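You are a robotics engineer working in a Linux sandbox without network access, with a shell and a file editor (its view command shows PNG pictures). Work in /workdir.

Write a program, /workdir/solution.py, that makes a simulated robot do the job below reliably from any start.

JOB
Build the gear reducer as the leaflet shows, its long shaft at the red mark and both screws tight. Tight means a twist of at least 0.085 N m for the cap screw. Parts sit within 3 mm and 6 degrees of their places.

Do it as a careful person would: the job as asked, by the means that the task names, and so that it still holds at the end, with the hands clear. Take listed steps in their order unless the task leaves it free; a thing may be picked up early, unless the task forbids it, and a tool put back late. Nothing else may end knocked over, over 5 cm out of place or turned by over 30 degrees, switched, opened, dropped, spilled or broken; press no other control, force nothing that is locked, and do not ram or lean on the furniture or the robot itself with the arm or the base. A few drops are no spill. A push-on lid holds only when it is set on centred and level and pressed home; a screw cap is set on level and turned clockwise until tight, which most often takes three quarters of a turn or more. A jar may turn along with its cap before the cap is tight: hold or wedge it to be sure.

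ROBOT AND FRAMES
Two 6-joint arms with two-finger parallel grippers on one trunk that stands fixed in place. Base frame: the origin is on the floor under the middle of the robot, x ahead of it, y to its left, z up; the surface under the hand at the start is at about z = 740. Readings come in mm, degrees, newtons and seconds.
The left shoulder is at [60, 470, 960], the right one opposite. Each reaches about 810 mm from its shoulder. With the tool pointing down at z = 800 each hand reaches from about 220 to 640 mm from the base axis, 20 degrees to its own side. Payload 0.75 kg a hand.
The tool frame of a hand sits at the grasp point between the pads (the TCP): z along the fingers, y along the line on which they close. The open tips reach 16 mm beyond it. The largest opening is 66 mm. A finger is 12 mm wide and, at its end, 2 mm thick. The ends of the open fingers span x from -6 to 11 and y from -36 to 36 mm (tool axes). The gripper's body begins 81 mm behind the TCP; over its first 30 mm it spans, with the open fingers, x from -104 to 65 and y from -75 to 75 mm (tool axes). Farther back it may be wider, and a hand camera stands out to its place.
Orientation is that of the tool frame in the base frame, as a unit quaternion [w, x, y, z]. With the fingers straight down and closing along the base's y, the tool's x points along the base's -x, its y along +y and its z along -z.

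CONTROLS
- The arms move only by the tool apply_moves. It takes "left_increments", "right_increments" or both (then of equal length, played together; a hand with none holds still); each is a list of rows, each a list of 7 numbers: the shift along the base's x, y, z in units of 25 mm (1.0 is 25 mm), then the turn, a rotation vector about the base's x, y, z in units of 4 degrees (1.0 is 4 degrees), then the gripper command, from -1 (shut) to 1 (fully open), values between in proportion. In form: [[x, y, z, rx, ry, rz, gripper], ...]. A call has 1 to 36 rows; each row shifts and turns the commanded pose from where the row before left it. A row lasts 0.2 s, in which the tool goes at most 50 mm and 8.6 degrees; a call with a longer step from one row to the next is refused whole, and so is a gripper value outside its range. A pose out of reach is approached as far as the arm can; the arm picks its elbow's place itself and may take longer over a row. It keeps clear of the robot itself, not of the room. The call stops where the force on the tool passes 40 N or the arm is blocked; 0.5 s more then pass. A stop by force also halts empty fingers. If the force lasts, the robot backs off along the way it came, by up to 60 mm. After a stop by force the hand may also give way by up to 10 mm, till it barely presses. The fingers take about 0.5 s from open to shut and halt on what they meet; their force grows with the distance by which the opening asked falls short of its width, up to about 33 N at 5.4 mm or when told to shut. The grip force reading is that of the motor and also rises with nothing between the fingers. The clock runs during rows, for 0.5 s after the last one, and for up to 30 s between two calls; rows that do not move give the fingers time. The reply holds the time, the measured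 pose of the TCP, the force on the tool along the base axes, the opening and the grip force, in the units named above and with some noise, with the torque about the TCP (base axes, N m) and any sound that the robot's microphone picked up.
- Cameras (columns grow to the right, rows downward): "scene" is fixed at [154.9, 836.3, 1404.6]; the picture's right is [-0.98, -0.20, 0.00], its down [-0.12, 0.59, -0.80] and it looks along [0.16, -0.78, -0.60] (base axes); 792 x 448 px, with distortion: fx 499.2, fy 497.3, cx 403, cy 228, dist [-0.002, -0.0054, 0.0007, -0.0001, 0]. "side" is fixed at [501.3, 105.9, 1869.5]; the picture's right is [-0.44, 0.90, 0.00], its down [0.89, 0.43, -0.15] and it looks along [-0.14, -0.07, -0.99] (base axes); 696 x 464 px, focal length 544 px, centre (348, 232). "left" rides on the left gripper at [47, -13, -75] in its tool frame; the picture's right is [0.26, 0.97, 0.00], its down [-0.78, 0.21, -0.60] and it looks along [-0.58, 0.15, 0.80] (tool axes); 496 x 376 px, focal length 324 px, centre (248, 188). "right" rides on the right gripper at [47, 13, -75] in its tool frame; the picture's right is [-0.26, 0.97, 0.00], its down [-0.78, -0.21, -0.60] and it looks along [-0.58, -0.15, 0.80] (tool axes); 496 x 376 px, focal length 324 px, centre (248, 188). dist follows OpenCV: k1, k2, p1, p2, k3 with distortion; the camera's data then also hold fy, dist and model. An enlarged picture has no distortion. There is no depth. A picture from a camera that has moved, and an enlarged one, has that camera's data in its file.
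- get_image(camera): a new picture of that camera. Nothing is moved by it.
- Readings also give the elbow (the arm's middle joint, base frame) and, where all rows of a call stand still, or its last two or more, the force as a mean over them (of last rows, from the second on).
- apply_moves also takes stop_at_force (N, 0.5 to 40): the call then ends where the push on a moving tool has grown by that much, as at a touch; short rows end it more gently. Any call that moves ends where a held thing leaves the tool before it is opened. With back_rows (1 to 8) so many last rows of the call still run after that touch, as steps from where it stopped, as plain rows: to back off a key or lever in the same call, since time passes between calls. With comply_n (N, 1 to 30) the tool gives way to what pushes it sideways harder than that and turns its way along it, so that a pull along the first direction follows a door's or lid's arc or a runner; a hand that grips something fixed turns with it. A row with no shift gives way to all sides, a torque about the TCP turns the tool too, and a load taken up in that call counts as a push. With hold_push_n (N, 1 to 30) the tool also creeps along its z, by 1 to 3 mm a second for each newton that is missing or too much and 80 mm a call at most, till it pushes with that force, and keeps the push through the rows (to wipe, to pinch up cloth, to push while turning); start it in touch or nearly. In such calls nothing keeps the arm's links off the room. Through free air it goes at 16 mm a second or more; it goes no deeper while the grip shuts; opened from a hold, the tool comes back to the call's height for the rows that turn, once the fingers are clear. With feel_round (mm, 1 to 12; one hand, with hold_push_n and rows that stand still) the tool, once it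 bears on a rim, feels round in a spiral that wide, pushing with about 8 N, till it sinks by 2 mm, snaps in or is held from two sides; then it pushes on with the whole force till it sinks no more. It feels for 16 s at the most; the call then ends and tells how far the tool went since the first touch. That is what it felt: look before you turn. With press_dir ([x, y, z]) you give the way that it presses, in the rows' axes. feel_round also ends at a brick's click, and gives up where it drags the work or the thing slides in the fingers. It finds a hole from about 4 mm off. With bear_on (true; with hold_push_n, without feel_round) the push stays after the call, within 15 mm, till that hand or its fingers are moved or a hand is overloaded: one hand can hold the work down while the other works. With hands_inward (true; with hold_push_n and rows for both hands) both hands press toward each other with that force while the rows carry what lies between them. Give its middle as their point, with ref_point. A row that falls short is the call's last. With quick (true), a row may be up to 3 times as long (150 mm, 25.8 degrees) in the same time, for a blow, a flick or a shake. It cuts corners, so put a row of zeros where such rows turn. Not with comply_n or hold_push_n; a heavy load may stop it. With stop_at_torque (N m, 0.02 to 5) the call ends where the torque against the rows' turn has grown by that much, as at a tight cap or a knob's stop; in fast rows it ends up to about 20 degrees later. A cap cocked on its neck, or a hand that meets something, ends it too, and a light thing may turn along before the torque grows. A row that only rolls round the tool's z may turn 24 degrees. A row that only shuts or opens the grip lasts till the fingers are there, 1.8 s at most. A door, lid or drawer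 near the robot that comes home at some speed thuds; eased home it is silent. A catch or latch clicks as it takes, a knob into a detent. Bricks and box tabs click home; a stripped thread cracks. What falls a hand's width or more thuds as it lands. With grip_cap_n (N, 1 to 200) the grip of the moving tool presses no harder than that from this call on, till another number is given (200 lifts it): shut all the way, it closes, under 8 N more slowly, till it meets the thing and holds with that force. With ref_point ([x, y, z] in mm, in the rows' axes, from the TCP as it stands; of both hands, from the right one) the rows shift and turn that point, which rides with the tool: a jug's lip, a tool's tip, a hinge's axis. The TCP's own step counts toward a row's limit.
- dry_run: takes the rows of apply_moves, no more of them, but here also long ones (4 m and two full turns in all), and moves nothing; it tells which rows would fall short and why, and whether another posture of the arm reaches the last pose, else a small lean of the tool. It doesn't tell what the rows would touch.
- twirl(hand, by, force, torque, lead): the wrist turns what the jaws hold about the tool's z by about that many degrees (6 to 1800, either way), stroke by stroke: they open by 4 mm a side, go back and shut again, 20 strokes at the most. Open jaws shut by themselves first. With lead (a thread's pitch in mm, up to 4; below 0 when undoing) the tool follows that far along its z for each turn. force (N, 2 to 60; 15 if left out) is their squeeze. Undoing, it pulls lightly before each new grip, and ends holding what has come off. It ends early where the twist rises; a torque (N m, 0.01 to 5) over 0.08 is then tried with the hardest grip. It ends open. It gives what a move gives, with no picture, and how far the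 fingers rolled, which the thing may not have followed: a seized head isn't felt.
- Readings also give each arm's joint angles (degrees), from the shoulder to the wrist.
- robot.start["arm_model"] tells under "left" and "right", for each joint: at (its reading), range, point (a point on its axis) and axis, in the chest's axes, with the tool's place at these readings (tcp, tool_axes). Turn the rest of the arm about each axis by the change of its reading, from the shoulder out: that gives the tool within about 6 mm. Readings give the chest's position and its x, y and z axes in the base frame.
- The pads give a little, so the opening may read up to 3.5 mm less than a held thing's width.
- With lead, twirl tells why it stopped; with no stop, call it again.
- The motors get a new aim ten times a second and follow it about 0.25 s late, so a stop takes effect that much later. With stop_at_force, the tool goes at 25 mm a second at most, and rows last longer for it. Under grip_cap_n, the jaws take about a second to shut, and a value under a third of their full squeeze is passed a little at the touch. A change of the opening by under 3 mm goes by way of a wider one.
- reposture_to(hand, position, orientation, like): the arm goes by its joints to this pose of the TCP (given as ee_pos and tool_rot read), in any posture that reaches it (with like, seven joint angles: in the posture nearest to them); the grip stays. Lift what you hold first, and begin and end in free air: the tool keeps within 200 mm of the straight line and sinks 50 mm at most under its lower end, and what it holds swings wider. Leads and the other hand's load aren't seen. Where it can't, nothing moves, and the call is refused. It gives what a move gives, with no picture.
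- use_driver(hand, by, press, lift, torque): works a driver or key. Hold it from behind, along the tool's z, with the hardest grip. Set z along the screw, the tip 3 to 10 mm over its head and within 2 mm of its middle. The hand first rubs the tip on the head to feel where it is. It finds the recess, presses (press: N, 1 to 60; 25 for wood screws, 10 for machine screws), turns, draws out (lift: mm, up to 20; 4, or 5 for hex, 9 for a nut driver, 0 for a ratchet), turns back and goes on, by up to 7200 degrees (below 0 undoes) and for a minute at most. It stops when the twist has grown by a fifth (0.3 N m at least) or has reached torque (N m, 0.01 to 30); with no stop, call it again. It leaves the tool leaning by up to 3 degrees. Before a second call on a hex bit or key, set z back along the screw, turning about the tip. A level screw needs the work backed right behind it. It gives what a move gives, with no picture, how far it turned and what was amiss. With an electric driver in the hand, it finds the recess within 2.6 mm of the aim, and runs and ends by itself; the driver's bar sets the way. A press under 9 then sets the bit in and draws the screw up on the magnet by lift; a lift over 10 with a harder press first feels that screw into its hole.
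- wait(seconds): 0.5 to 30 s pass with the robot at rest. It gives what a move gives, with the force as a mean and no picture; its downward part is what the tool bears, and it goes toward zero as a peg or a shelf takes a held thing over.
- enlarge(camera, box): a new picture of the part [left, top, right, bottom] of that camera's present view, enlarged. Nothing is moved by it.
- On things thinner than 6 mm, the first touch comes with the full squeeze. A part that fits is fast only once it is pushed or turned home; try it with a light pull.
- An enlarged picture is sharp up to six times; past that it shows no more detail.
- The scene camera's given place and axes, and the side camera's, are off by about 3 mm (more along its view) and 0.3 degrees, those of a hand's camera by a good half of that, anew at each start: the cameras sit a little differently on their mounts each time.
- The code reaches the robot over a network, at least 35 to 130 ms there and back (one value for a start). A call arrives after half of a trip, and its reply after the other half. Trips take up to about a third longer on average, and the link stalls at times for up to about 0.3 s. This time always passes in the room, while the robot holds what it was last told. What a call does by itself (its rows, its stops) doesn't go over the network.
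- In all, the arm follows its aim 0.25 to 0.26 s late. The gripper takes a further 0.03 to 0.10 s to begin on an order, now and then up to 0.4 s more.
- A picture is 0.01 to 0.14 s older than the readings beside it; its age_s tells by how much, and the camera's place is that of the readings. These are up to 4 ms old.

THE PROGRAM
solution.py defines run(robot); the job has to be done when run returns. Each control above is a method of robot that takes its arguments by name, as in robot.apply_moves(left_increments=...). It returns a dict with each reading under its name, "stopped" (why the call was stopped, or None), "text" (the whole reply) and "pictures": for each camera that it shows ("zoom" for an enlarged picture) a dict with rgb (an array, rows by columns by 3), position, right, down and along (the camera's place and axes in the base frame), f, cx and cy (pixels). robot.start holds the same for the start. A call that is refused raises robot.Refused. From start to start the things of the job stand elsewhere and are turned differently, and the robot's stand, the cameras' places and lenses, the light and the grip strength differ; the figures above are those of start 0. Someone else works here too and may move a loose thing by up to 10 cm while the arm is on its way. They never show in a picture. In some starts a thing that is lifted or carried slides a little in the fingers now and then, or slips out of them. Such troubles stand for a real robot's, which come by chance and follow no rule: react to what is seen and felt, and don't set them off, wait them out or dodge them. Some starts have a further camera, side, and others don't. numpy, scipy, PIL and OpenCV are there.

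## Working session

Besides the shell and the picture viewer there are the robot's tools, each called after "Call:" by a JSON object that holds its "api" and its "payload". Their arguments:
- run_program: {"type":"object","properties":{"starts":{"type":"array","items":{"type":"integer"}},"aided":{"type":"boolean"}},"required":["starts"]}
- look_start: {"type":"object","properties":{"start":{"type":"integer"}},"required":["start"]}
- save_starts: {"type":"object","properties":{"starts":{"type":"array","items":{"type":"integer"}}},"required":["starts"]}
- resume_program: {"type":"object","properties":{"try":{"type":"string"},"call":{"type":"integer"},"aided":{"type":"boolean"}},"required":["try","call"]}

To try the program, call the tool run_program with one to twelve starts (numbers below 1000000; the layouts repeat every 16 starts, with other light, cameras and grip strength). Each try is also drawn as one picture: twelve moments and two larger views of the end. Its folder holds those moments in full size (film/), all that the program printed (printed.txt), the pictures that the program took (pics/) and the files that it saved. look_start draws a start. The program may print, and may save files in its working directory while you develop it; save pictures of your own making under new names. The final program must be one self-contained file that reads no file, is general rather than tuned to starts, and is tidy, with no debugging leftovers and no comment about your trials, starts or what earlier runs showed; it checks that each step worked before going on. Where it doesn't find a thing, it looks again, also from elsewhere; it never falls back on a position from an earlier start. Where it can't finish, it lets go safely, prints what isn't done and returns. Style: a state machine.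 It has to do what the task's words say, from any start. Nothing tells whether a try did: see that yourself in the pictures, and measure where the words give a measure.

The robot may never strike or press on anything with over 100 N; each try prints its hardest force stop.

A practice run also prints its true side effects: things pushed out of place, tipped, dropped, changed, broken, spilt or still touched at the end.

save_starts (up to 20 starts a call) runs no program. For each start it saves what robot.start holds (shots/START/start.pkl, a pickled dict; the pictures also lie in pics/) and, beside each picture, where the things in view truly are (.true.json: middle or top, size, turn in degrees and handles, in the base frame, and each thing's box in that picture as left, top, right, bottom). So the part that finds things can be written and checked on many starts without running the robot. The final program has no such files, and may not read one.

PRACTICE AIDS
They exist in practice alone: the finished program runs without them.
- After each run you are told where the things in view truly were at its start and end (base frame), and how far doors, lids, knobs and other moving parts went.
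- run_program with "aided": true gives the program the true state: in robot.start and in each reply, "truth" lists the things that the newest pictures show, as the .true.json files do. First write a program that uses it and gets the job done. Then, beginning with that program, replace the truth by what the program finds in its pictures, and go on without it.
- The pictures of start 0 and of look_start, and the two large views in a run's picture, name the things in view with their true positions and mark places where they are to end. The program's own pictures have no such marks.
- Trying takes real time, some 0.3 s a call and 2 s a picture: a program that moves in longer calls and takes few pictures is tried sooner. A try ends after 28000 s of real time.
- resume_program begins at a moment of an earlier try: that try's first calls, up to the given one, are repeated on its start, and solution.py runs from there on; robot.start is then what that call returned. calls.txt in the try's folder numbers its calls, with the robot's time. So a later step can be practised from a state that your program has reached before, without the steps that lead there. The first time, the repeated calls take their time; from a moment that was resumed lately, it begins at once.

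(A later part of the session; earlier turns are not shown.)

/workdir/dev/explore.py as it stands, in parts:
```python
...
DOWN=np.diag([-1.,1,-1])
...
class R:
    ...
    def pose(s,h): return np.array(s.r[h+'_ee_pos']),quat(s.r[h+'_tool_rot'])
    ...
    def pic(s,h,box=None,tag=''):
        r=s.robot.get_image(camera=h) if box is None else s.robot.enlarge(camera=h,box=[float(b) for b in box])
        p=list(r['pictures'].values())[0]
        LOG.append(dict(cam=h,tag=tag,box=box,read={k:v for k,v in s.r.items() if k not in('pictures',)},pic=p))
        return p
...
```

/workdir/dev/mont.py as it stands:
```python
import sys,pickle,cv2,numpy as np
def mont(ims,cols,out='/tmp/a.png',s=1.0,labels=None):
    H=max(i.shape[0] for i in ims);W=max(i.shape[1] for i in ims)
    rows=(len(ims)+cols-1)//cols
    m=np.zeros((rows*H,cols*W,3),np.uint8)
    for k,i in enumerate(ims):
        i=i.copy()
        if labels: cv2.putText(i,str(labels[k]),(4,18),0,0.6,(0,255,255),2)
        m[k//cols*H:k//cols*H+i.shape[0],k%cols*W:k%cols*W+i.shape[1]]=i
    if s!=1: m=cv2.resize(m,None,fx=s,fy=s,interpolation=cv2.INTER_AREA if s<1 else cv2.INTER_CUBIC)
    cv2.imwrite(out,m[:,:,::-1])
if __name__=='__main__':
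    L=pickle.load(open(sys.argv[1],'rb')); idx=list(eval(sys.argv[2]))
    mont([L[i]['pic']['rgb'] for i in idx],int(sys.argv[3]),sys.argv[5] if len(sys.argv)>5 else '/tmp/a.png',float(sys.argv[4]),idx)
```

View /tmp/a.png

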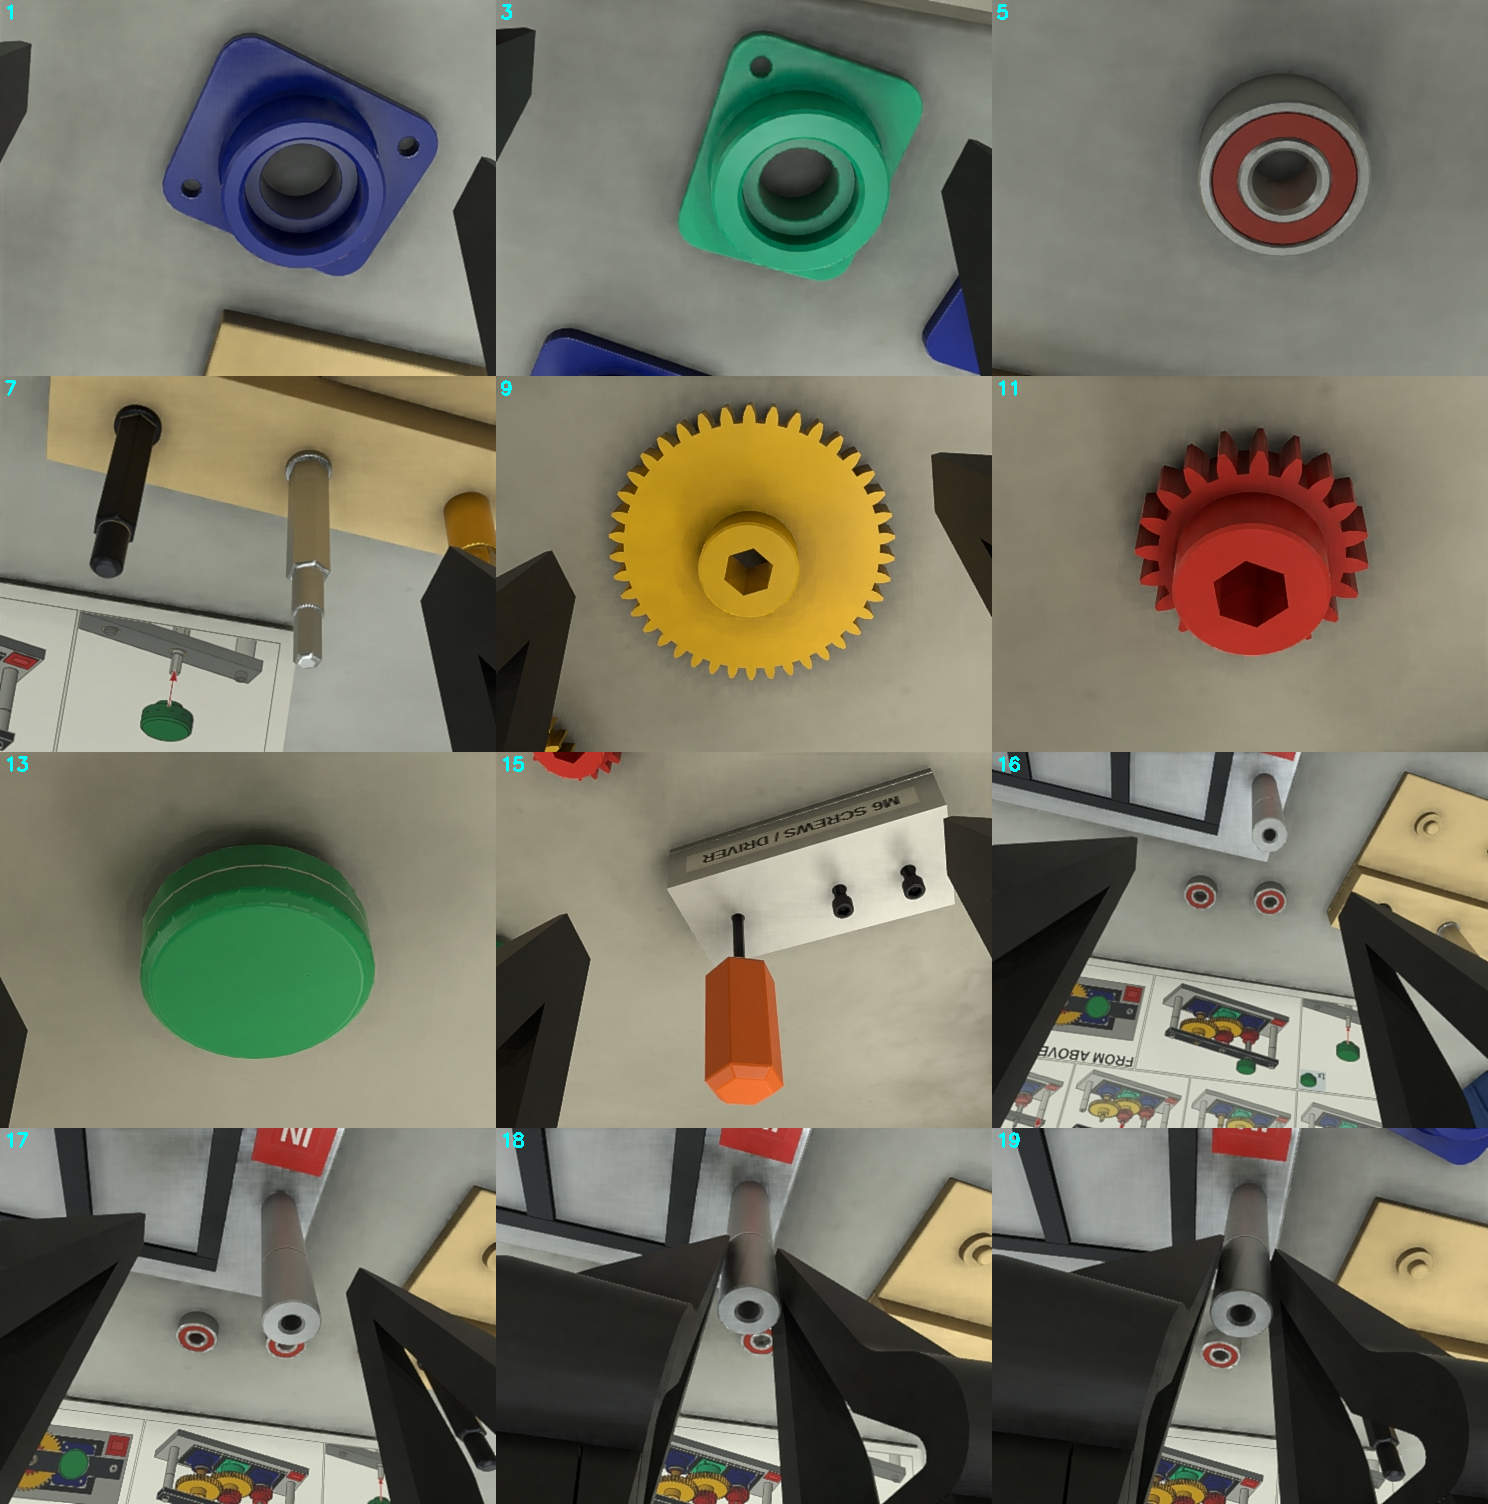

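```bash
cd /workdir
cat > dev/fit.py <<'E'
import numpy as np, cv2, pickle
from scipy.spatial.transform import Rotation as Rot
from scipy.optimize import least_squares
np.set_printoptions(suppress=True,precision=2,linewidth=170)
def quat(q): return Rot.from_quat([q[1],q[2],q[3],q[0]]).as_matrix()
def T_(R=np.eye(3),p=(0,0,0)):
    T=np.eye(4);T[:3,:3]=R;T[:3,3]=p;return T
def ex(x): return T_(Rot.from_rotvec(x[:3],degrees=True).as_matrix(),x[3:6])
def lg(T): return np.r_[Rot.from_matrix(T[:3,:3]).as_rotvec(degrees=True),T[:3,3]]
def Rz(a): return Rot.from_euler('z',a,degrees=True).as_matrix()
inv=np.linalg.inv
def ap(T,P): return P@T[:3,:3].T+T[:3,3]
class View:
    def __init__(s,p):
        s.rgb=p['rgb'];s.f=p['f'];s.c=np.array([p['cx'],p['cy']])-.5
        R=np.c_[p['right'],p['down'],p['along']]; s.T=T_(Rot.from_matrix(R).as_matrix(),p['position'])
        s.im=cv2.GaussianBlur(s.rgb.astype(np.float32),(0,0),.6)
    def pr(s,Q): return Q[:,:2]/Q[:,2:]*s.f+s.c
def line(a,b,out,step=4,m=1.5):
    a,b=np.array(a,float),np.array(b,float);L=np.linalg.norm(b-a)
    return a,b
def seg(a,b,out,n):
    a,b=np.array(a,float),np.array(b,float);t=((np.arange(n)+1)/(n+1))[:,None]
    return np.c_[a+(b-a)*t,np.tile((b-a)/np.linalg.norm(b-a),(n,1)),np.tile(out,(n,1))]
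def circ(c,r,n=36,sg=1):
    a=np.arange(n)*2*np.pi/n;u=np.c_[np.cos(a),np.sin(a),0*a]
    return np.c_[np.array(c)+r*u,-u[:,1],u[:,0],0*a,u*sg]
def search(v,T,E,rng,pol):
    Q=ap(T,E[:,:3]);u=v.pr(Q);t=v.pr(Q+E[:,3:6]@T[:3,:3].T*.1)-u;o=v.pr(Q+E[:,6:9]@T[:3,:3].T*.1)-u
    t/=np.linalg.norm(t,axis=1)[:,None]+1e-12;n=np.c_[-t[:,1],t[:,0]];n*=np.sign((n*o).sum(1))[:,None]
    k=np.arange(-rng-1,rng+1.01,.5)
    pr=0
    for d in(-1,0,1):
        X=(u[:,None]+n[:,None]*k[None,:,None]+t[:,None]*d).astype(np.float32)
        pr=pr+cv2.remap(v.im,X[...,0],X[...,1],cv2.INTER_CUBIC,borderMode=cv2.BORDER_REPLICATE)/3
    g=pr[:,2:]-pr[:,:-2];k=k[1:-1]
    s=np.where(pol[:,None]==0,np.linalg.norm(g,axis=2)/1.7,g.mean(2)*pol[:,None])
    j=np.argmax((s*np.exp(-.5*(k/rng)**2))[:,1:-1],1)+1;i=np.arange(len(j))
    a,b,c=s[i,j-1],s[i,j],s[i,j+1]
    off=k[j]+.5*np.clip(.5*(a-c)/np.minimum(a-2*b+c,-1e-6),-1,1)
    H,W=v.im.shape[:2]
    ok=(b>5)&(b>=a*.98)&(b>=c*.98)&(u[:,0]>3)&(u[:,0]<W-4)&(u[:,1]>3)&(u[:,1]<H-4)&(Q[:,2]>0)
    return n,u+n*off[:,None],ok
def draw(v,T,E,s=2,im=None,col=(0,255,0)):
    if im is None: im=cv2.resize(v.rgb,None,fx=s,fy=s,interpolation=cv2.INTER_CUBIC)
    for u in (v.pr(ap(T,E[:,:3]))+.5)*s-.5:
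        if abs(u).max()<1e4: cv2.circle(im,tuple(np.round(u*8).astype(int)),8,col,-1,cv2.LINE_AA,3)
    return im
E
cat > /tmp/b0.py <<'E'
import sys; sys.path.insert(0,'/workdir/dev')
from fit import *
from mont import mont
L=pickle.load(open('runs/004_start0/log.pkl','rb'))
v=View(L[30]['pic']); B=T_(Rz(-92),[397,48,740])
def top(v,T,z,s=5):
    U,V=np.meshgrid(np.arange(-150,150,1/s),np.arange(-65,65,1/s))
    u=v.pr(ap(T,np.c_[U.ravel(),V.ravel(),np.full(U.size,z)])).astype(np.float32)
    im=cv2.remap(v.rgb,u[:,0].reshape(U.shape),u[:,1].reshape(U.shape),cv2.INTER_CUBIC)
    for x in range(-150,150,10): cv2.line(im,((x+150)*s,0),((x+150)*s,12),(255,255,0),1); cv2.putText(im,str(x),((x+150)*s,26),0,.4,(255,255,0))
    for y in range(-60,65,10): cv2.line(im,(0,(y+65)*s),(12,(y+65)*s),(255,255,0),1); cv2.putText(im,str(y),(14,(y+65)*s),0,.4,(255,255,0))
    return im
d=pickle.load(open('shots/10/start.pkl','rb'))
v=View(L[4]['pic'])
im=v.rgb
v=View(L[7]['pic'])
d=pickle.load(open('shots/0/start.pkl','rb')); v=View(d['pictures']['side'])
mont([top(v,inv(v.T)@B,12)],1)
E
python3 /tmp/b0.py
```

```text
(no output)
```

View /tmp/a.png

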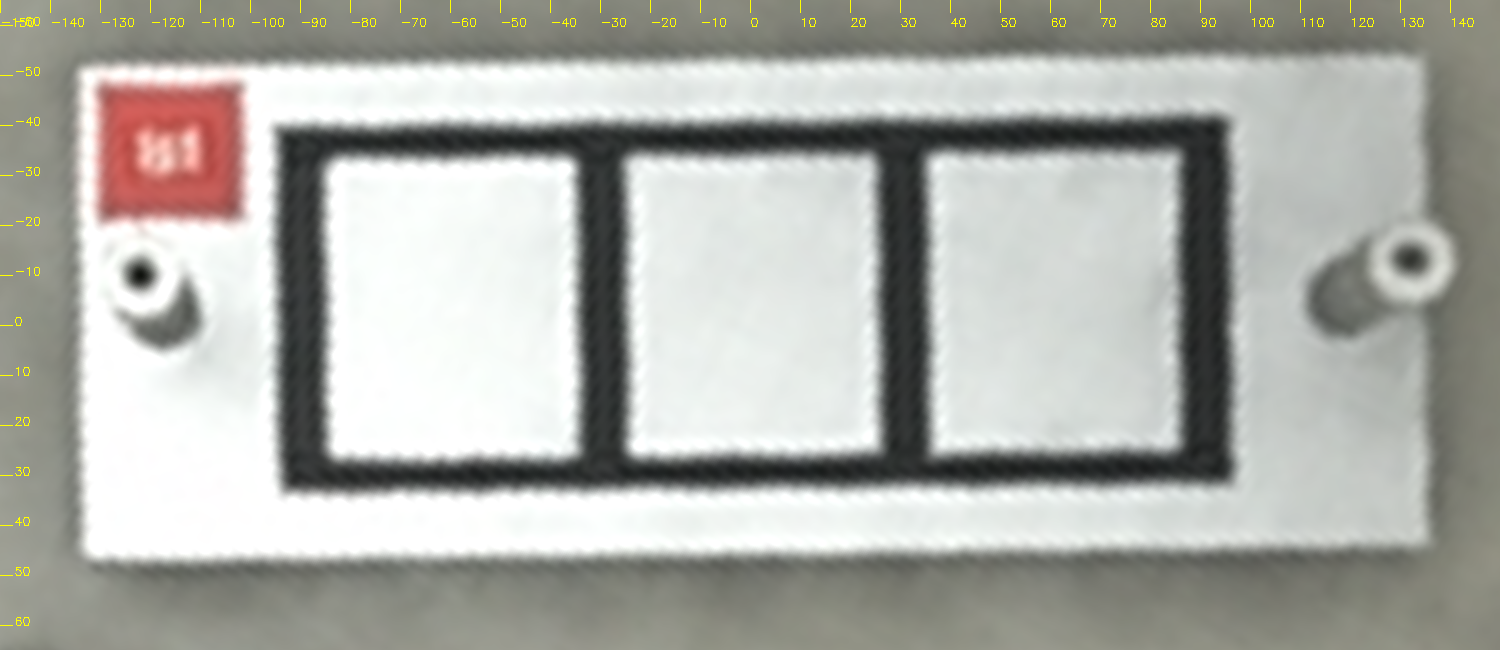

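```bash
cd /workdir; cat > dev/basefit.py <<'E'
import sys; sys.path.insert(0,'/workdir/dev')
from fit import *
from mont import mont
P0=dict(hp=12.,hf=3.,a=25.5,b=30.5,A=95.,B=36.5,px=118.,pr=8.,ph=3.3,l0=-130.,l1=-102.,m0=-47.,m1=-19.,W=50.,bias=0.)
def rect(x0,x1,y0,y1,sg,eye,zlo,zhi,n=8):
    o=[]
    for a,b,out in(((x0,y0),(x1,y0),(0,-1)),((x0,y1),(x1,y1),(0,1)),((x0,y0),(x0,y1),(-1,0)),((x1,y0),(x1,y1),(1,0))):
        out=np.array(out)*sg; z=zlo if (eye[:2]-a)@out>0 else zhi
        o.append(seg([*a,z],[*b,z],[*out,0],n*(3 if abs(b[0]-a[0])>100 else 1)))
    return np.vstack(o)
def model(p,eye):
    z0=p['hp'];z1=z0+p['hf'];E=[];pol=[]
    def add(e,s): E.append(e);pol.append(np.full(len(e),s))
    for c in(-60,0,60): add(rect(c-p['a'],c+p['a'],-p['b'],p['b'],-1,eye,z0,z1),1)
    add(rect(-p['A'],p['A'],-p['B'],p['B'],1,eye,z0,z1),1)
    add(rect(p['l0'],p['l1'],p['m0'],p['m1'],1,eye,z0,z0,5),1)
    for s in(-1,1):
        add(circ([s*p['px'],0,92],p['ph'],12),1)
        add(circ([s*p['px'],0,92],p['pr'],16),0)
    add(rect(-135,135,-p['W'],p['W'],1,eye,z0,z0),0)
    return np.vstack(E),np.concatenate(pol)
def fitpose(v,T,p,rngs=(12,8,5,3,2,2)):
    for rng in rngs:
        E,pol=model(p,inv(T)[:3,3]);n,m,ok=search(v,T,E,rng,pol)
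        f=lambda x:((v.pr(ap(T@ex(x),E[ok,:3]))-m[ok])*n[ok]).sum(1)
        r=least_squares(f,np.zeros(6),loss='cauchy',f_scale=rng/6);T=T@ex(r.x)
    return T,(abs(r.fun)<.5).sum()
def coarse(v,T,p):
    g=v.im.mean(2);best=[]
    E,pol=model(p,inv(T)[:3,3]);E=E[:160]
    g=np.log(cv2.GaussianBlur(g,(0,0),1.5)+20)
    for yaw in(-6,-3,0,3,6):
      for sc in(.94,1,1.06):
        T1=T@T_(Rz(yaw));T1[:3,3]*=sc
        a=v.pr(ap(T1,E[:,:3]+E[:,6:9]*3));b=v.pr(ap(T1,E[:,:3]-E[:,6:9]*3))
        D=np.stack(np.meshgrid(np.arange(-50,51,2),np.arange(-50,51,2)),-1).reshape(-1,1,2)
        S=lambda X:cv2.remap(g,X[...,0].astype(np.float32),X[...,1].astype(np.float32),1,borderMode=cv2.BORDER_REPLICATE)
        s=np.clip(S(a+D)-S(b+D),-.6,.6).sum(1);j=s.argmax()
        c=T1[:3,3]/T1[2,3];c2=c+[*(D[j,0]/v.f),0]
        best.append((s[j],T_(Rot.align_vectors([c2],[c])[0].as_matrix())@T1))
    return [b[1] for b in sorted(best,key=lambda b:-b[0])[:3]]
if __name__=='__main__':
    L=pickle.load(open('runs/004_start0/log.pkl','rb'))[:26];B=T_(Rz(-92),[397,48,740])
    V=[View(l['pic']) for l in L];Ts=[];p=dict(P0)
    for v in V:
        Ts.append(max((fitpose(v,T,p) for T in coarse(v,inv(v.T)@B,p)),key=lambda r:r[1])[0])
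    keys=list(p)
    for it in range(3):
        M=[]
        for v,T in zip(V,Ts):
            E,pol=model(p,inv(T)[:3,3]);M.append(search(v,T,E,2,pol)+(pol,))
        def f(x):
            q=dict(zip(keys,x));o=[[(q['hp']-12)*0.01]]
            for i,(v,T,(n,m,ok,pol)) in enumerate(zip(V,Ts,M)):
                E,_=model(q,inv(T)[:3,3])
                o.append(((v.pr(ap(T@ex(x[len(keys)+6*i:]),E[ok,:3]))-m[ok])*n[ok]).sum(1)+q['bias']*pol[ok])
            return np.concatenate(o)
        r=least_squares(f,np.r_[list(p.values()),np.zeros(6*len(V))],loss='cauchy',f_scale=.3,max_nfev=6)
        p=dict(zip(keys,r.x));Ts=[T@ex(r.x[len(keys)+6*i:]) for i,T in enumerate(Ts)]
        print({k:round(float(x),2) for k,x in p.items()},np.median(abs(r.fun)))
    out=[]
    for l,v,T in zip(L,V,Ts):
        h=l['cam'];tool=T_(quat(l['read'][h+'_tool_rot']),l['read'][h+'_ee_pos'])
        C=inv(tool)@v.T;true=B@inv(T)@inv(C)
        print(h,fitpose(v,T,p,(2,))[1],np.array(l['read'][h+'_joint angles']),'dp',true[:3,3]-tool[:3,3],'dr',lg(true@inv(tool))[:3],'tool',lg(inv(tool)@true)[:3])
        out.append((h,l['read'][h+'_joint angles'],tool,C,inv(T)))
    print(C)
    pickle.dump(out,open('/tmp/poses.pkl','wb'))
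    mont([draw(V[i],Ts[i],model(p,inv(Ts[i])[:3,3])[0],1.5) for i in(3,5,18,19)],2)
E
time python3 dev/basefit.py
```

```text
{'hp': 12.28, 'hf': 4.1, 'a': 24.93, 'b': 30.11, 'A': 95.74, 'B': 36.95, 'px': 117.94, 'pr': 7.86, 'ph': 3.13, 'l0': -130.19, 'l1': -101.83, 'm0': -46.28, 'm1': -18.18, 'W': 49.77, 'bias': -0.23} 0.20541622620321004
{'hp': 14.16, 'hf': 4.02, 'a': 24.4, 'b': 29.49, 'A': 95.74, 'B': 37.14, 'px': 118.08, 'pr': 7.84, 'ph': 3.25, 'l0': -132.22, 'l1': -100.77, 'm0': -46.4, 'm1': -17.43, 'W': 49.17, 'bias': -0.58} 0.11152163203542564
{'hp': 14.14, 'hf': 4.03, 'a': 24.37, 'b': 29.47, 'A': 95.76, 'B': 37.18, 'px': 118.1, 'pr': 7.86, 'ph': 3.31, 'l0': -132.11, 'l1': -100.76, 'm0': -46.43, 'm1': -17.39, 'W': 49.17, 'bias': -0.59} 0.09726144119294361
left 130 [62.6 32.8  0.  67.  -0.1 80.6 62.4] dp [ -3.73 -13.22   2.32] dr [-1.84 -3.05 -3.32] tool [ 1.83 -3.08  3.3 ]
left 134 [ 51.7  60.4   0.   15.   16.  116.   57.9] dp [  1.55 -17.54  18.95] dr [-5.08 -5.73 -2.01] tool [ 4.23 -5.71  3.49]
left 115 [ 51.4  60.6   0.   14.1  16.6 116.3  57.8] dp [ -3.35 -12.69  -3.3 ] dr [-1.74 -2.99 -1.83] tool [ 1.07 -2.98  2.3 ]
left 146 [ 53.9  44.1   0.   46.1   5.3 105.8  14.9] dp [ -3.89 -11.36  -1.33] dr [-2.02 -3.02 -2.75] tool [-1.16 -3.56  2.59]
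left 139 [ 52.3  29.4   0.   69.9  -3.1  89.9 -28. ] dp [ -3.56 -10.96   0.9 ] dr [-1.61 -3.02 -3.52] tool [-3.26 -2.01  3.08]
left 140 [ 49.5  29.3   0.   70.2  -7.5  85.6 -59.9] dp [ -3.15 -10.32   1.9 ] dr [-1.29 -2.88 -3.79] tool [-3.71 -0.16  3.25]
left 138 [ 53.5  -0.1   0.  111.6  -0.9  58.9  -5.5] dp [ -5.18 -12.32   4.55] dr [-1.16 -3.89 -3.57] tool [-2.13 -3.1   3.88]
left 142 [ 76.3  25.6   0.   71.6 -11.   81.5  77.3] dp [ -6.35 -14.21   4.61] dr [-2.08 -2.35 -3.83] tool [ 2.74 -2.44  3.32]
left 106 [55.7 50.8  0.  32.1  9.2 97.6 87.3] dp [ -2.94 -10.79   1.48] dr [-1.82 -3.47 -2.46] tool [ 2.89 -2.07  2.96]
left 140 [ 54.2  59.9   0.   14.4   9.6 102.8 108.9] dp [ -2.13 -12.46   2.06] dr [-1.6  -3.38 -2.19] tool [ 3.23 -0.8   2.77]
left 121 [ 54.2  60.3   0.   16.6   9.6 101.9 108.3] dp [ -3.23 -10.2    1.14] dr [-1.63 -3.36 -2.34] tool [ 3.23 -0.86  2.88]
left 112 [40.7 27.4  0.  70.9 30.  84.4 41.1] dp [-2.53 -7.63 -1.61] dr [-1.13 -4.52 -1.6 ] tool [ 0.46 -3.54  3.4 ]
left 134 [63.1 31.2  0.  68.2 -0.1 80.2 61.8] dp [ -3.55 -13.63   2.39] dr [-1.73 -3.01 -3.19] tool [ 1.69 -3.03  3.2 ]
right 110 [ 66.3  61.2   0.   14.2  -0.5 104.7  66.2] dp [ 0.28 -5.28 -1.16] dr [-1.46  0.01  0.55] tool [ 1.46  0.01 -0.57]
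right 120 [ 66.3  61.3   0.   13.9  -0.5 104.8  66.2] dp [ 0.49 -5.42 -1.14] dr [-1.47  0.12  0.57] tool [ 1.46  0.11 -0.58]
right 114 [ 66.3  61.2   0.   14.1  -0.4 104.6  66.2] dp [ 0.42 -5.24 -1.6 ] dr [-1.51  0.03  0.56] tool [ 1.51  0.02 -0.57]
right 110 [ 65.9  60.9   0.   15.9   0.1 104.1  65. ] dp [ 0.46 -4.68 -1.37] dr [-1.55  0.03  0.55] tool [ 1.55  0.04 -0.54]
right 164 [ 58.1  59.5   0.   14.5  -2.2 116.8 -22.7] dp [-0.26 -4.67 -0.41] dr [-1.59  0.25  0.4 ] tool [ 0.1   1.63 -0.32]
right 170 [ 55.7  54.    0.   27.5  -7.5 105.3 -56.2] dp [ 0.84 -2.67  0.45] dr [-1.72  0.33  0.28] tool [-0.85  1.51 -0.4 ]
right 164 [61.6 14.4  0.  92.1 -2.5 64.2  2.8] dp [ 2.81 -2.36 -0.15] dr [-1.79  0.24  0.71] tool [ 0.57  1.63 -0.87]
right 147 [ 78.1  55.2   0.   17.9 -11.5 104.7  70.8] dp [ 0.99 -5.73 -1.48] dr [-1.42 -0.18  0.26] tool [ 1.35 -0.09 -0.53]
right 141 [ 78.   56.    0.   16.3 -11.5 105.5  71.2] dp [ 1.38 -4.41 -1.2 ] dr [-1.6  -0.08  0.04] tool [ 1.56  0.02 -0.36]
right 143 [ 78.   56.7   0.   15.2 -11.5 106.   71.6] dp [ 0.86 -5.52 -1.14] dr [-1.47 -0.11  0.19] tool [ 1.41 -0.04 -0.47]
right 143 [48.1 44.3  0.  42.4 28.1 90.5 54.3] dp [-0.95 -2.77 -1.92] dr [-1.38 -0.01  1.45] tool [ 1.81  0.24 -0.84]
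right 146 [ 50.1  57.3   0.   17.8  27.  103.7  60.9] dp [-2.37 -4.8  -4.95] dr [-1.83 -0.01  1.29] tool [ 2.17  0.1  -0.54]
right 120 [ 56.9  59.    0.   14.5  16.6 104.5  63.1] dp [-3.29 -3.39 -2.56] dr [-1.49 -0.06  1.25] tool [ 1.73  0.07 -0.89]
[[ -0.26  -0.77  -0.58  45.63]
 [  0.97  -0.21  -0.16  11.12]
 [  0.    -0.6    0.8  -76.61]
 [  0.     0.     0.     1.  ]]
real	3m51.959s
user	3m52.907s
sys	0m4.229s
```

```bash
cd /workdir; cat > dev/kin.py <<'E'
from fit import *
J=[0,1,3,4,5,6]
class Kin:
    def __init__(s,start,h):
        m=start['arm_model'][h];s.at=np.array(m['at'])[J];s.P=np.array(m['point'])[J]+start['chest position'];s.A=np.array(m['axis'])[J]
        s.A/=np.linalg.norm(s.A,axis=1)[:,None]
        s.T0=T_(Rot.from_matrix(np.array(m['tool_axes']).T).as_matrix(),np.array(m['tcp'])+start['chest position'])
    def fk(s,q,full=False):
        T=np.eye(4);P=[];A=[]
        for a,p,d in zip(s.A,s.P,np.array(q)-s.at):
            P.append(ap(T,p));A.append(T[:3,:3]@a)
            R=Rot.from_rotvec(a*d,degrees=True).as_matrix();T=T@T_(R,p-R@p)
        return (T@s.T0,np.array(P),np.array(A)) if full else T@s.T0
    def tau(s,q):
        T,P,A=s.fk(q,True)
        ms=[(1,.8,P[1]*.3+P[2]*.7),(2,.32,P[2]*.5+P[3]*.5),(3,.41,P[3]*.3+P[4]*.7),(4,.12,P[4]*.5+P[5]*.5),(5,.9,ap(T,np.array([-15,0,-105.])))]
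        return np.array([sum(A[j]@np.cross((c-P[j])/1000,[0,0,-9.81*m]) for k,m,c in ms if k>=j) for j in range(6)])
E
cat > /tmp/k.py <<'E'
import sys; sys.path.insert(0,'/workdir/dev')
from kin import *
st=pickle.load(open('shots/0/start.pkl','rb'));D=pickle.load(open('/tmp/poses.pkl','rb'));B=T_(Rz(-92),[397,48,740])
K={h:Kin(st,h) for h in('left','right')}
D=[d for i,d in enumerate(D) if i not in(1,)]
for h,q,tool,C,cb in D: print(h,lg(inv(K[h].fk(np.array(q)[J]))@tool),C[:3,3],K[h].tau(np.array(q)[J]))
tau=[K[h].tau(np.array(q)[J]) for h,q,*_ in D]
def f(x,sc):
    o=[];Bt=B@ex([0,0,x[24],x[25],x[26],0])
    for (h,q,tool,C,cb),t in zip(D,tau):
        y=x[:12] if h=='left' else x[12:24];q=np.array(q)[J]
        T=K[h].fk(q+y[:6]+x[27:33]*t*sc)@inv(K[h].fk(q))@tool@C@ex(y[6:])
        o.append(lg(inv(Bt)@T@inv(cb))*[4,4,4,1,1,1])
    return np.r_[np.concatenate(o),x[6:12]/[.17,.17,.17,1.5,1.5,1.5]*.5,x[18:24]/[.17,.17,.17,1.5,1.5,1.5]*.5,x[24:27]/.3*.5,x[27:33]*.2]
for sc in(0,1):
    r=least_squares(f,np.zeros(33),args=(sc,),loss='soft_l1',f_scale=.5)
    print(r.x[:12],r.x[12:24],r.x[24:],sep='\n');e=r.fun[:6*len(D)].reshape(-1,6)/[4,4,4,1,1,1];print(e.std(0))
print(e)
E
python3 /tmp/k.py
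```

```text
left [-0.06  0.06 -0.06 -0.31 -0.24 -0.05] [ 47.43 -11.5  -74.5 ] [ 0.    9.21  4.39  0.12  0.06 -0.  ]
left [-0.11 -0.06  0.11  0.1  -0.34  0.37] [ 46.9  -11.5  -75.71] [ 0.   10.73  4.14 -0.13 -0.09 -0.  ]
left [-0.03 -0.01 -0.11  0.1  -0.07 -0.33] [ 47.52 -11.99 -74.26] [ 0.    9.98  4.28 -0.05 -0.12  0.  ]
left [-0.12  0.04 -0.05 -0.04  0.37 -0.43] [ 47.96 -12.4  -74.47] [ 0.    8.83  4.31 -0.01 -0.03  0.  ]
left [ 0.06  0.14 -0.01 -0.04 -0.14  0.13] [ 47.95 -12.73 -74.49] [ 0.    8.83  4.33  0.   -0.01  0.  ]
left [-0.11  0.01 -0.05 -0.13  0.01 -0.23] [ 48.09 -12.09 -74.39] [ 0.    5.71  4.37 -0.    0.28 -0.  ]
left [ 0.07  0.04 -0.02 -0.29  0.09 -0.25] [ 47.25 -11.84 -74.65] [ 0.    8.58  4.42  0.29  0.05 -0.  ]
left [-0.01  0.06 -0.01 -0.22  0.07 -0.22] [ 47.04 -11.9  -74.36] [ 0.   10.49  4.37 -0.01 -0.    0.  ]
left [ 0.05 -0.   -0.04  0.39  0.36 -0.22] [ 46.41 -12.04 -75.16] [ 0.   10.8   4.24 -0.02  0.01 -0.  ]
left [ 0.09 -0.07  0.06  0.43  0.04 -0.09] [ 46.33 -12.04 -75.32] [ 0.   10.84  4.27 -0.02 -0.02 -0.  ]
left [-0.03 -0.02  0.01 -0.   -0.    0.07] [ 46.84 -11.53 -75.09] [ 0.    8.75  4.42 -0.36  0.03  0.04]
left [ 0.03 -0.03 -0.02  0.56 -0.08 -0.43] [ 47.11 -11.79 -74.52] [0.   9.09 4.41 0.12 0.07 0.  ]
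right [-0.07 -0.02  0.04 -0.37  0.2  -0.84] [ 47.72  11.8  -75.93] [ 0.   10.92  4.31  0.12  0.05 -0.  ]
right [-0.09  0.02  0.15 -0.27  0.18 -0.23] [ 47.74  11.76 -75.91] [ 0.   10.92  4.31  0.12  0.05 -0.  ]
right [ 0.04  0.09  0.07 -0.24 -0.15 -0.23] [ 47.87  11.75 -75.91] [ 0.   10.92  4.31  0.12  0.06 -0.  ]
right [ 0.01  0.04  0.07 -0.32 -0.1  -0.31] [ 48.04  11.7  -75.98] [ 0.   10.92  4.33  0.12  0.04 -0.  ]
right [ 0.04  0.04  0.06  0.29  0.06 -0.05] [ 47.76  12.55 -76.4 ] [ 0.   10.73  4.18 -0.02 -0.05  0.01]
right [ 0.06  0.03  0.11  0.19 -0.21 -0.33] [ 47.53  13.33 -76.07] [ 0.   10.61  4.32  0.01 -0.03  0.  ]
right [-0.06 -0.08  0.11 -0.29  0.19 -0.15] [ 47.8   12.72 -75.99] [ 0.    7.49  4.5   0.04  0.27 -0.  ]
right [-0.05 -0.08  0.08 -0.62 -0.18 -0.5 ] [ 47.75  11.89 -76.44] [ 0.   10.63  4.28  0.29  0.08 -0.  ]
right [-0.01 -0.11  0.01 -0.04  0.13 -0.07] [ 47.59  11.92 -76.19] [ 0.   10.65  4.26  0.28  0.08 -0.  ]
right [ 0.05 -0.04 -0.03 -0.17 -0.1  -0.23] [ 47.3   11.91 -76.12] [ 0.   10.67  4.24  0.28  0.08 -0.  ]
right [ 0.04 -0.01  0.02  0.12  0.01 -0.17] [ 47.97  12.16 -76.08] [ 0.   10.23  4.51 -0.33  0.11  0.04]
right [-0.05 -0.04 -0.08  0.34  0.5   0.11] [ 48.39  12.47 -77.44] [ 0.   10.78  4.32 -0.29  0.1   0.03]
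right [-0.07 -0.05 -0.06  0.2   0.03 -0.47] [ 45.63  11.12 -76.61] [ 0.   10.83  4.31 -0.13  0.1   0.02]
[ 1.57 -0.06 -0.1  -1.75 -2.89 -2.34 -0.14  0.03  0.03 -1.39  0.51 -0.58]
[-0.3   0.55 -0.91 -0.7   1.8  -0.18  0.08  0.03  0.02 -0.21 -0.42  0.25]
[-0.85  3.02  2.42  0.    0.    0.    0.    0.    0.  ]
[0.12 0.12 0.09 0.72 0.63 0.7 ]
[ 1.76 -0.75  2.47 -1.77 -2.87 -2.2  -0.13 -0.    0.01 -1.43 -0.07  0.65]
[-0.1  -0.33  1.89 -0.75  1.75  0.05  0.06  0.08  0.06 -0.18 -1.3   1.98]
[-0.88  3.12  0.59 -0.    0.04 -0.52  0.47  0.37 -0.2 ]
[0.09 0.12 0.11 0.7  0.63 0.62]
[[-0.01 -0.04 -0.09 -0.19  0.05  0.2 ]
 [ 0.14 -0.14  0.08  0.73  0.02  1.5 ]
 [-0.03  0.09 -0.04  0.18  0.23 -0.12]
 [-0.06  0.04 -0.02 -0.02  0.03 -0.11]
 [ 0.04  0.07  0.03  0.11  0.07  0.06]
 [-0.34 -0.19 -0.2  -0.38  0.28 -0.8 ]
 [-0.   -0.04  0.02 -0.53  0.11 -0.54]
 [-0.09  0.13  0.03  0.78 -0.24 -0.07]
 [-0.02  0.09  0.03 -0.94 -0.87 -0.42]
 [-0.02  0.09  0.11  1.32  0.31  0.23]
 [-0.14  0.26 -0.08  0.23  0.55  0.33]
 [ 0.05 -0.17 -0.21  0.02  0.06  0.33]
 [-0.01 -0.07 -0.02 -0.17 -0.08 -0.25]
 [ 0.1  -0.06 -0.04 -0.27  0.03 -0.1 ]
 [ 0.01 -0.01 -0.03 -0.26 -0.18  0.21]
 [ 0.01  0.03  0.01  0.04 -0.16  0.09]
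 [-0.05 -0.09  0.03 -0.11  0.28 -0.3 ]
 [ 0.03  0.07  0.09  0.49 -0.23 -0.64]
 [ 0.11  0.28  0.15 -0.21 -0.02  0.62]
 [-0.05 -0.01 -0.03  0.33 -0.21  0.14]
 [ 0.04  0.16  0.18  0.34 -0.16 -0.01]
 [ 0.01  0.03  0.03  0.23  0.09 -0.16]
 [-0.13 -0.05  0.04  0.1  -0.53 -0.22]
 [-0.09  0.23 -0.04 -2.19  1.21  2.26]
 [-0.1  -0.12 -0.29  1.52  2.65  0.09]]
```

```bash
cd /workdir
cat dev/explore.py - > solution.py <<'E'
np.set_printoptions(suppress=True,precision=2,linewidth=170)
def run(robot):
    a=R(robot);h='left'
    cp,cR=a.pose(h)
    def send(path,**k):
        nonlocal cp,cR
        rows=[]
        for p,Rm in path:
            rows.append(list((p-cp)/25)+list(Rot.from_matrix(Rm@cR.T).as_rotvec(degrees=True)/4)+[1]);cp,cR=p,Rm
        a.r=robot.apply_moves(left_increments=rows,**k)
    def err(tag):
        p,Rm=a.pose(h);print(tag,'t',a.r['t'],p-cp,Rot.from_matrix(Rm@cR.T).as_rotvec(degrees=True),np.array(a.r[h+'_wrist_force']),np.array(a.r[h+'_moment']))
    def go(p,Rm,n=8):
        rv=Rot.from_matrix(Rm@cR.T).as_rotvec()
        send([(cp+(np.array(p)-cp)*s,Rot.from_rotvec(rv*s).as_matrix()@cR) for s in (1-np.cos(np.pi*(np.arange(n)+1)/n))/2])
    def dither(A,Ar,n,mode):
        p0,R0=cp,cR;path=[]
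        for i in range(n):
            s=(1-i/n);ph=i*np.pi/mode
            d=np.array([np.cos(ph),np.sin(ph),0])*A*s
            r=np.array([np.cos(ph),np.sin(ph),np.cos(ph)])*Ar*s
            path.append((p0+d,Rot.from_rotvec(r,degrees=True).as_matrix()@R0))
        send(path+[(p0,R0)])
    go([400,100,900],DOWN,12);err('go')
    for i in range(3): a.r=robot.wait(seconds=[.5,1,5][i]);err('wait')
    rng=np.random.default_rng(0)
    for name,args in (('none',None),('A4',(4,1,16,2)),('A6',(6,1.5,24,2)),('A4slow',(4,1,24,3))):
        for k in range(4):
            go(np.array([400,100,900])+rng.normal(size=3)*[8,8,8],Rot.from_rotvec(rng.normal(size=3)*1.5,degrees=True).as_matrix()@DOWN,3)
            if args: dither(*args)
            err(name)
    for k in range(6):
        p=np.array([400,100,900])+rng.normal(size=3)*[1,1,0]
        go(p+[0,0,15],DOWN,3);go(p,DOWN,4);err('fromabove')
    for d in np.eye(3):
        for s in (1,-1):
            go(cp+d*s*20,DOWN,8);err(f'slow{d*s}')
    for d in np.eye(3):
        for s in (1,-1):
            go(cp,Rot.from_rotvec(d*s*8,degrees=True).as_matrix()@cR,6);err(f'rot{d*s}')
E
```

```text
(no output)
```

Call:
{"api": "run_program", "payload": {"starts": [0]}}

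```text
start 0: the program ran to its end; ended at 131 s after 56 calls; force stops 0; side effects: none; picture: runs/006_start0/film.png
truly, at the start (base frame, mm): reducer base middle [397.0, 48.0, 786.0], turned -92.0 degrees; flanged housing middle [269.0, 377.0, 751.0], turned 168.0 degrees; ball bearing middle [337.0, 408.0, 746.0], turned -133.0 degrees; long shaft middle [476.0, 334.0, 795.0], turned -95.0 degrees; flanged housing middle [241.0, 300.0, 750.0], turned 171.0 degrees; ball bearing middle [492.0, 135.0, 746.0], turned -131.0 degrees; short shaft middle [470.0, 275.0, 786.0], turned -95.0 degrees; flanged housing middle [331.0, 263.0, 751.0], turned 75.0 degrees; ball bearing middle [486.0, 191.0, 746.0], turned 55.0 degrees; stepped shaft middle [481.0, 394.0, 786.0], turned -95.0 degrees; small gear middle [280.0, -126.0, 751.0], turned -110.0 degrees; large gear middle [266.0, -237.0, 751.0], turned 5.0 degrees; small gear middle [424.0, -252.0, 751.0], turned -36.0 degrees; large gear middle [327.0, -361.0, 751.0], turned 73.0 degrees; bridge bar middle [280.0, 49.0, 757.0], turned -97.0 degrees; hand wheel middle [535.0, -365.0, 751.0], turned 106.0 degrees
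truly, at the end (base frame, mm): reducer base middle [397.0, 48.0, 786.0], turned -92.0 degrees; flanged housing middle [269.0, 377.0, 751.0], turned 168.0 degrees; ball bearing middle [337.0, 408.0, 746.0], turned -133.0 degrees; long shaft middle [476.0, 334.0, 795.0], turned -95.0 degrees; flanged housing middle [241.0, 300.0, 750.0], turned 171.0 degrees; ball bearing middle [492.0, 135.0, 746.0], turned -131.0 degrees; short shaft middle [470.0, 275.0, 786.0], turned -95.0 degrees; flanged housing middle [331.0, 263.0, 751.0], turned 75.0 degrees; ball bearing middle [486.0, 191.0, 746.0], turned 55.0 degrees; stepped shaft middle [481.0, 394.0, 786.0], turned -95.0 degrees; small gear middle [280.0, -126.0, 751.0], turned -110.0 degrees; large gear middle [266.0, -237.0, 751.0], turned 5.0 degrees; small gear middle [424.0, -252.0, 751.0], turned -36.0 degrees; large gear middle [327.0, -361.0, 751.0], turned 73.0 degrees; bridge bar middle [280.0, 49.0, 757.0], turned -97.0 degrees; hand wheel middle [535.0, -365.0, 751.0], turned 106.0 degrees
7  2.95 -3.52] [0.12 0.45 0.15] [-1.3  1.   0. ] [ 0.   -0.05 -0.01]
A6 t 43.9 [-2.91  3.28 -5.56] [0.43 0.7  0.26] [-0.5 -1.   0.3] [0.07 0.08 0.01]
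A6 t 50.7 [-2.39  2.94 -4.14] [0.11 0.63 0.08] [-2.   0.9 -0.7] [-0.04 -0.12 -0.03]
A6 t 57.5 [-2.21  2.06 -4.61] [0.29 0.54 0.27] [-1.7  1.3 -0.6] [-0.05 -0.07 -0.01]
A6 t 64.3 [-3.17  2.84 -6.67] [0.43 0.85 0.32] [ 2.5 -2.5  0.3] [ 0.08  0.04 -0.01]
A4slow t 71.1 [-2.63  3.04 -5.38] [0.25 0.65 0.08] [-2.2  2.7 -2.6] [-0.12 -0.07  0.02]
A4slow t 77.9 [-4.29  3.28 -6.71] [0.39 0.91 0.26] [-1.4  0.3 -1.5] [-0.08 -0.15 -0.02]
A4slow t 84.7 [-4.68  2.96 -4.75] [0.11 0.44 0.34] [-1.7  1.8 -1.2] [-0.13 -0.05 -0.01]
A4slow t 91.5 [-6.    3.4  -6.24] [0.52 0.67 0.16] [-1.1  1.3 -0.6] [-0.09 -0.06 -0.01]
fromabove t 94.1 [-3.16  0.49  4.  ] [-0.8  -0.11  0.34] [ 1.2 -0.3  1.3] [0.06 0.09 0.  ]
fromabove t 96.7 [-4.5  1.5 -0.5] [-0.34  0.23  0.23] [ 1.7 -1.7  0.1] [0.06 0.09 0.  ]
fromabove t 99.2 [-4.04  1.17  3.  ] [-0.69 -0.    0.23] [ 0.4 -1.7  2.5] [0.06 0.14 0.  ]
fromabove t 101.8 [-4.22  1.21  1.7 ] [-0.46  0.11  0.11] [ 1.3 -1.8  1.5] [0.05 0.07 0.  ]
fromabove t 104.4 [-4.55  1.51 -0.5 ] [-0.23  0.23  0.11] [ 2.9 -3.7  0.9] [ 0.06  0.11 -0.01]
fromabove t 107.0 [-5.21  0.18  2.9 ] [-0.57 -0.   -0.  ] [ 0.9 -0.9  1.2] [ 0.08  0.12 -0.02]
slow[1. 0. 0.] t 109.2 [-6.91  1.98 -0.4 ] [-0.34  0.23  0.  ] [-4.2  4.2  0.1] [-0.1  -0.11  0.  ]
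slow[-1. -0. -0.] t 111.4 [ -4.21   2.58 -10.5 ] [0.46 1.03 0.  ] [ 5.3 -5.7 -0.6] [0.11 0.1  0.02]
slow[0. 1. 0.] t 113.6 [-6.11  0.78 -9.2 ] [0.46 1.03 0.  ] [ 4.6 -4.9 -0.9] [0.06 0.08 0.03]
slow[-0. -1. -0.] t 115.8 [-5.71  3.78  0.4 ] [-0.34  0.23  0.  ] [-4.4  4.  -0.1] [-0.09 -0.08 -0.01]
slow[0. 0. 1.] t 118.0 [-5.81  3.08 -8.  ] [0.34 0.8  0.  ] [-1.5  0.7 -1.6] [-0.12 -0.06  0.  ]
slow[-0. -0. -1.] t 120.2 [-4.41  1.78  4.3 ] [-0.57 -0.   -0.  ] [-0.3  0.6  1.5] [0.1  0.07 0.02]
rot[1. 0. 0.] t 122.0 [-5.91  3.58  0.6 ] [-0.43  0.23  0.02] [-3.9  5.  -0.5] [-0.13 -0.06 -0.02]
rot[-1. -0. -0.] t 123.8 [ -5.71   1.48 -10.  ] [0.92 0.8  0.  ] [ 4.  -5.1 -0.1] [ 0.13  0.04 -0.02]
rot[0. 1. 0.] t 125.6 [-6.21  1.98 -0.3 ] [-0.1   0.15  0.24] [-3.9  4.2 -0.2] [-0.05 -0.12  0.  ]
rot[-0. -1. -0.] t 127.4 [ -4.91   3.08 -10.7 ] [0.57 1.15 0.11] [ 5.1 -5.  -0.6] [0.09 0.14 0.  ]
rot[0. 0. 1.] t 129.2 [ -5.81   3.68 -10.  ] [ 0.73  1.08 -0.09] [-0.2  0.7 -2.6] [-0.11 -0.04  0.02]
rot[-0. -0. -1.] t 131.0 [-4.91  2.98 -9.5 ] [0.46 0.92 0.11] [ 2.2 -2.2 -1.1] [ 0.08  0.05 -0.01]
```

```bash
cd /workdir; head -13 runs/006_start0/printed.txt
```

```text
go t 3.0 [-4.6  5.4  0.6] [0.46 0.57 0.11] [-3.9  3.2 -0.2] [0.09 0.09 0.  ]
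wait t 4.1 [-4.1  4.9  0.6] [0.46 0.46 0.11] [-2.1  2.4  0.5] [0.05 0.08 0.  ]
wait t 5.7 [-3.7  4.8  0.6] [0.34 0.34 0.11] [-2.3  1.8  0.9] [0.06 0.1  0.  ]
wait t 11.3 [-3.1  4.2  0.6] [ 0.34  0.34 -0.  ] [-1.6  1.3  0.3] [0.04 0.08 0.02]
none t 12.5 [-2.81  5.06 -3.52] [0.3  0.58 0.03] [-2.5  3.7  0.1] [-0.05 -0.01  0.  ]
none t 13.7 [-1.73  1.32 -2.67] [0.18 0.36 0.16] [ 1.8 -3.1  0.8] [ 0.08  0.07 -0.03]
none t 14.9 [-1.5   2.85 -9.43] [0.64 1.04 0.13] [ 4.2 -5.5 -0.3] [ 0.09  0.1  -0.02]
none t 16.2 [-4.29  2.06 -0.57] [-0.45  0.31  0.05] [-3.6  4.4  0.5] [-0.08 -0.06  0.  ]
A4 t 21.4 [-2.03  1.55 -4.15] [0.01 0.46 0.01] [ 2.4 -2.1  0.1] [0.09 0.11 0.01]
A4 t 26.6 [-1.42  2.57 -6.23] [0.33 0.6  0.16] [ 0.9 -1.1 -0.4] [-0.09 -0.02  0.  ]
A4 t 31.8 [-3.37  2.64 -6.77] [ 0.5   0.87 -0.07] [ 0.7  0.  -0.3] [ 0.04 -0.02  0.  ]
A4 t 37.0 [-1.87  2.95 -3.52] [0.12 0.45 0.15] [-1.3  1.   0. ] [ 0.   -0.05 -0.01]
A6 t 43.9 [-2.91  3.28 -5.56] [0.43 0.7  0.26] [-0.5 -1.   0.3] [0.07 0.08 0.01]
```

```bash
cd /workdir; cat dev/explore.py - > solution.py <<'E'
import sys; sys.path.insert(0,'/workdir/dev')
from kin import *
def run(robot):
    a=R(robot);h='left';K=Kin(robot.start,h);out=[]
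    cmd=T_(*a.pose(h)[::-1])
    def ik(T,q):
        return least_squares(lambda q:lg(inv(K.fk(q))@T)*[5,5,5,1,1,1],q).x
    qc=ik(cmd,np.array(a.r[h+'_joint angles'])[J])
    def send(qs,tag,still=0):
        nonlocal cmd,qc
        rows=[]
        for q in qs:
            T=K.fk(q)
            rows.append(list((T[:3,3]-cmd[:3,3])/25)+list(Rot.from_matrix(T[:3,:3]@cmd[:3,:3].T).as_rotvec(degrees=True)/4)+[1]);cmd=T;qc=q
        a.r=robot.apply_moves(left_increments=rows+[[0]*6+[1]]*still)
        qm=np.array(a.r[h+'_joint angles'])[J]
        out.append((tag,qc.copy(),qm,ik(T_(*a.pose(h)[::-1]),qm),a.r[h+'_wrist_force'],a.r[h+'_moment'],a.r['t']))
    def ramp(q,n,tag): send([qc+(q-qc)*s for s in (1-np.cos(np.pi*(np.arange(n)+1)/n))/2],tag)
    q0=ik(T_(DOWN,[400,100,870+30]),qc)
    ramp(q0,12,'go')
    ramp(q0+3,4,'up')
    for i in range(16): send([qc-.15],'step-')
    for i in range(16): send([qc+.15],'step+')
    for i in range(3): send([qc+.005*(k+1) for k in range(30)],'tiny')
    rng=np.random.default_rng(0)
    for i in range(24): ramp(qc+rng.choice([-1,1],6)*rng.uniform(1,2.5,6)+(q0-qc)*.15,[1,2,4][i%3],'rand%d'%[1,2,4][i%3])
    q0=ik(T_(DOWN,[330,330,830+30]),qc)
    ramp(q0,12,'go')
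    for i in range(10): ramp(qc+rng.choice([-1,1],6)*rng.uniform(1,2.5,6)+(q0-qc)*.15,2,'near')
    pickle.dump(out,open('out.pkl','wb'))
E
cat > /tmp/j.py <<'E'
import sys,glob; sys.path.insert(0,'/workdir/dev')
from kin import *
o=pickle.load(open(sorted(glob.glob('runs/*/out.pkl'))[-1],'rb'))
for i,(tag,qc,qm,qi,F,M,t) in enumerate(o):
    print(tag,'dcmd',qc-o[i-1][1] if 'step' not in tag else '','dq' if 'step' in tag else '',qi-o[i-1][3] if 'step' in tag else '','lag',qc-qi)
E
```

```text
(no output)
```

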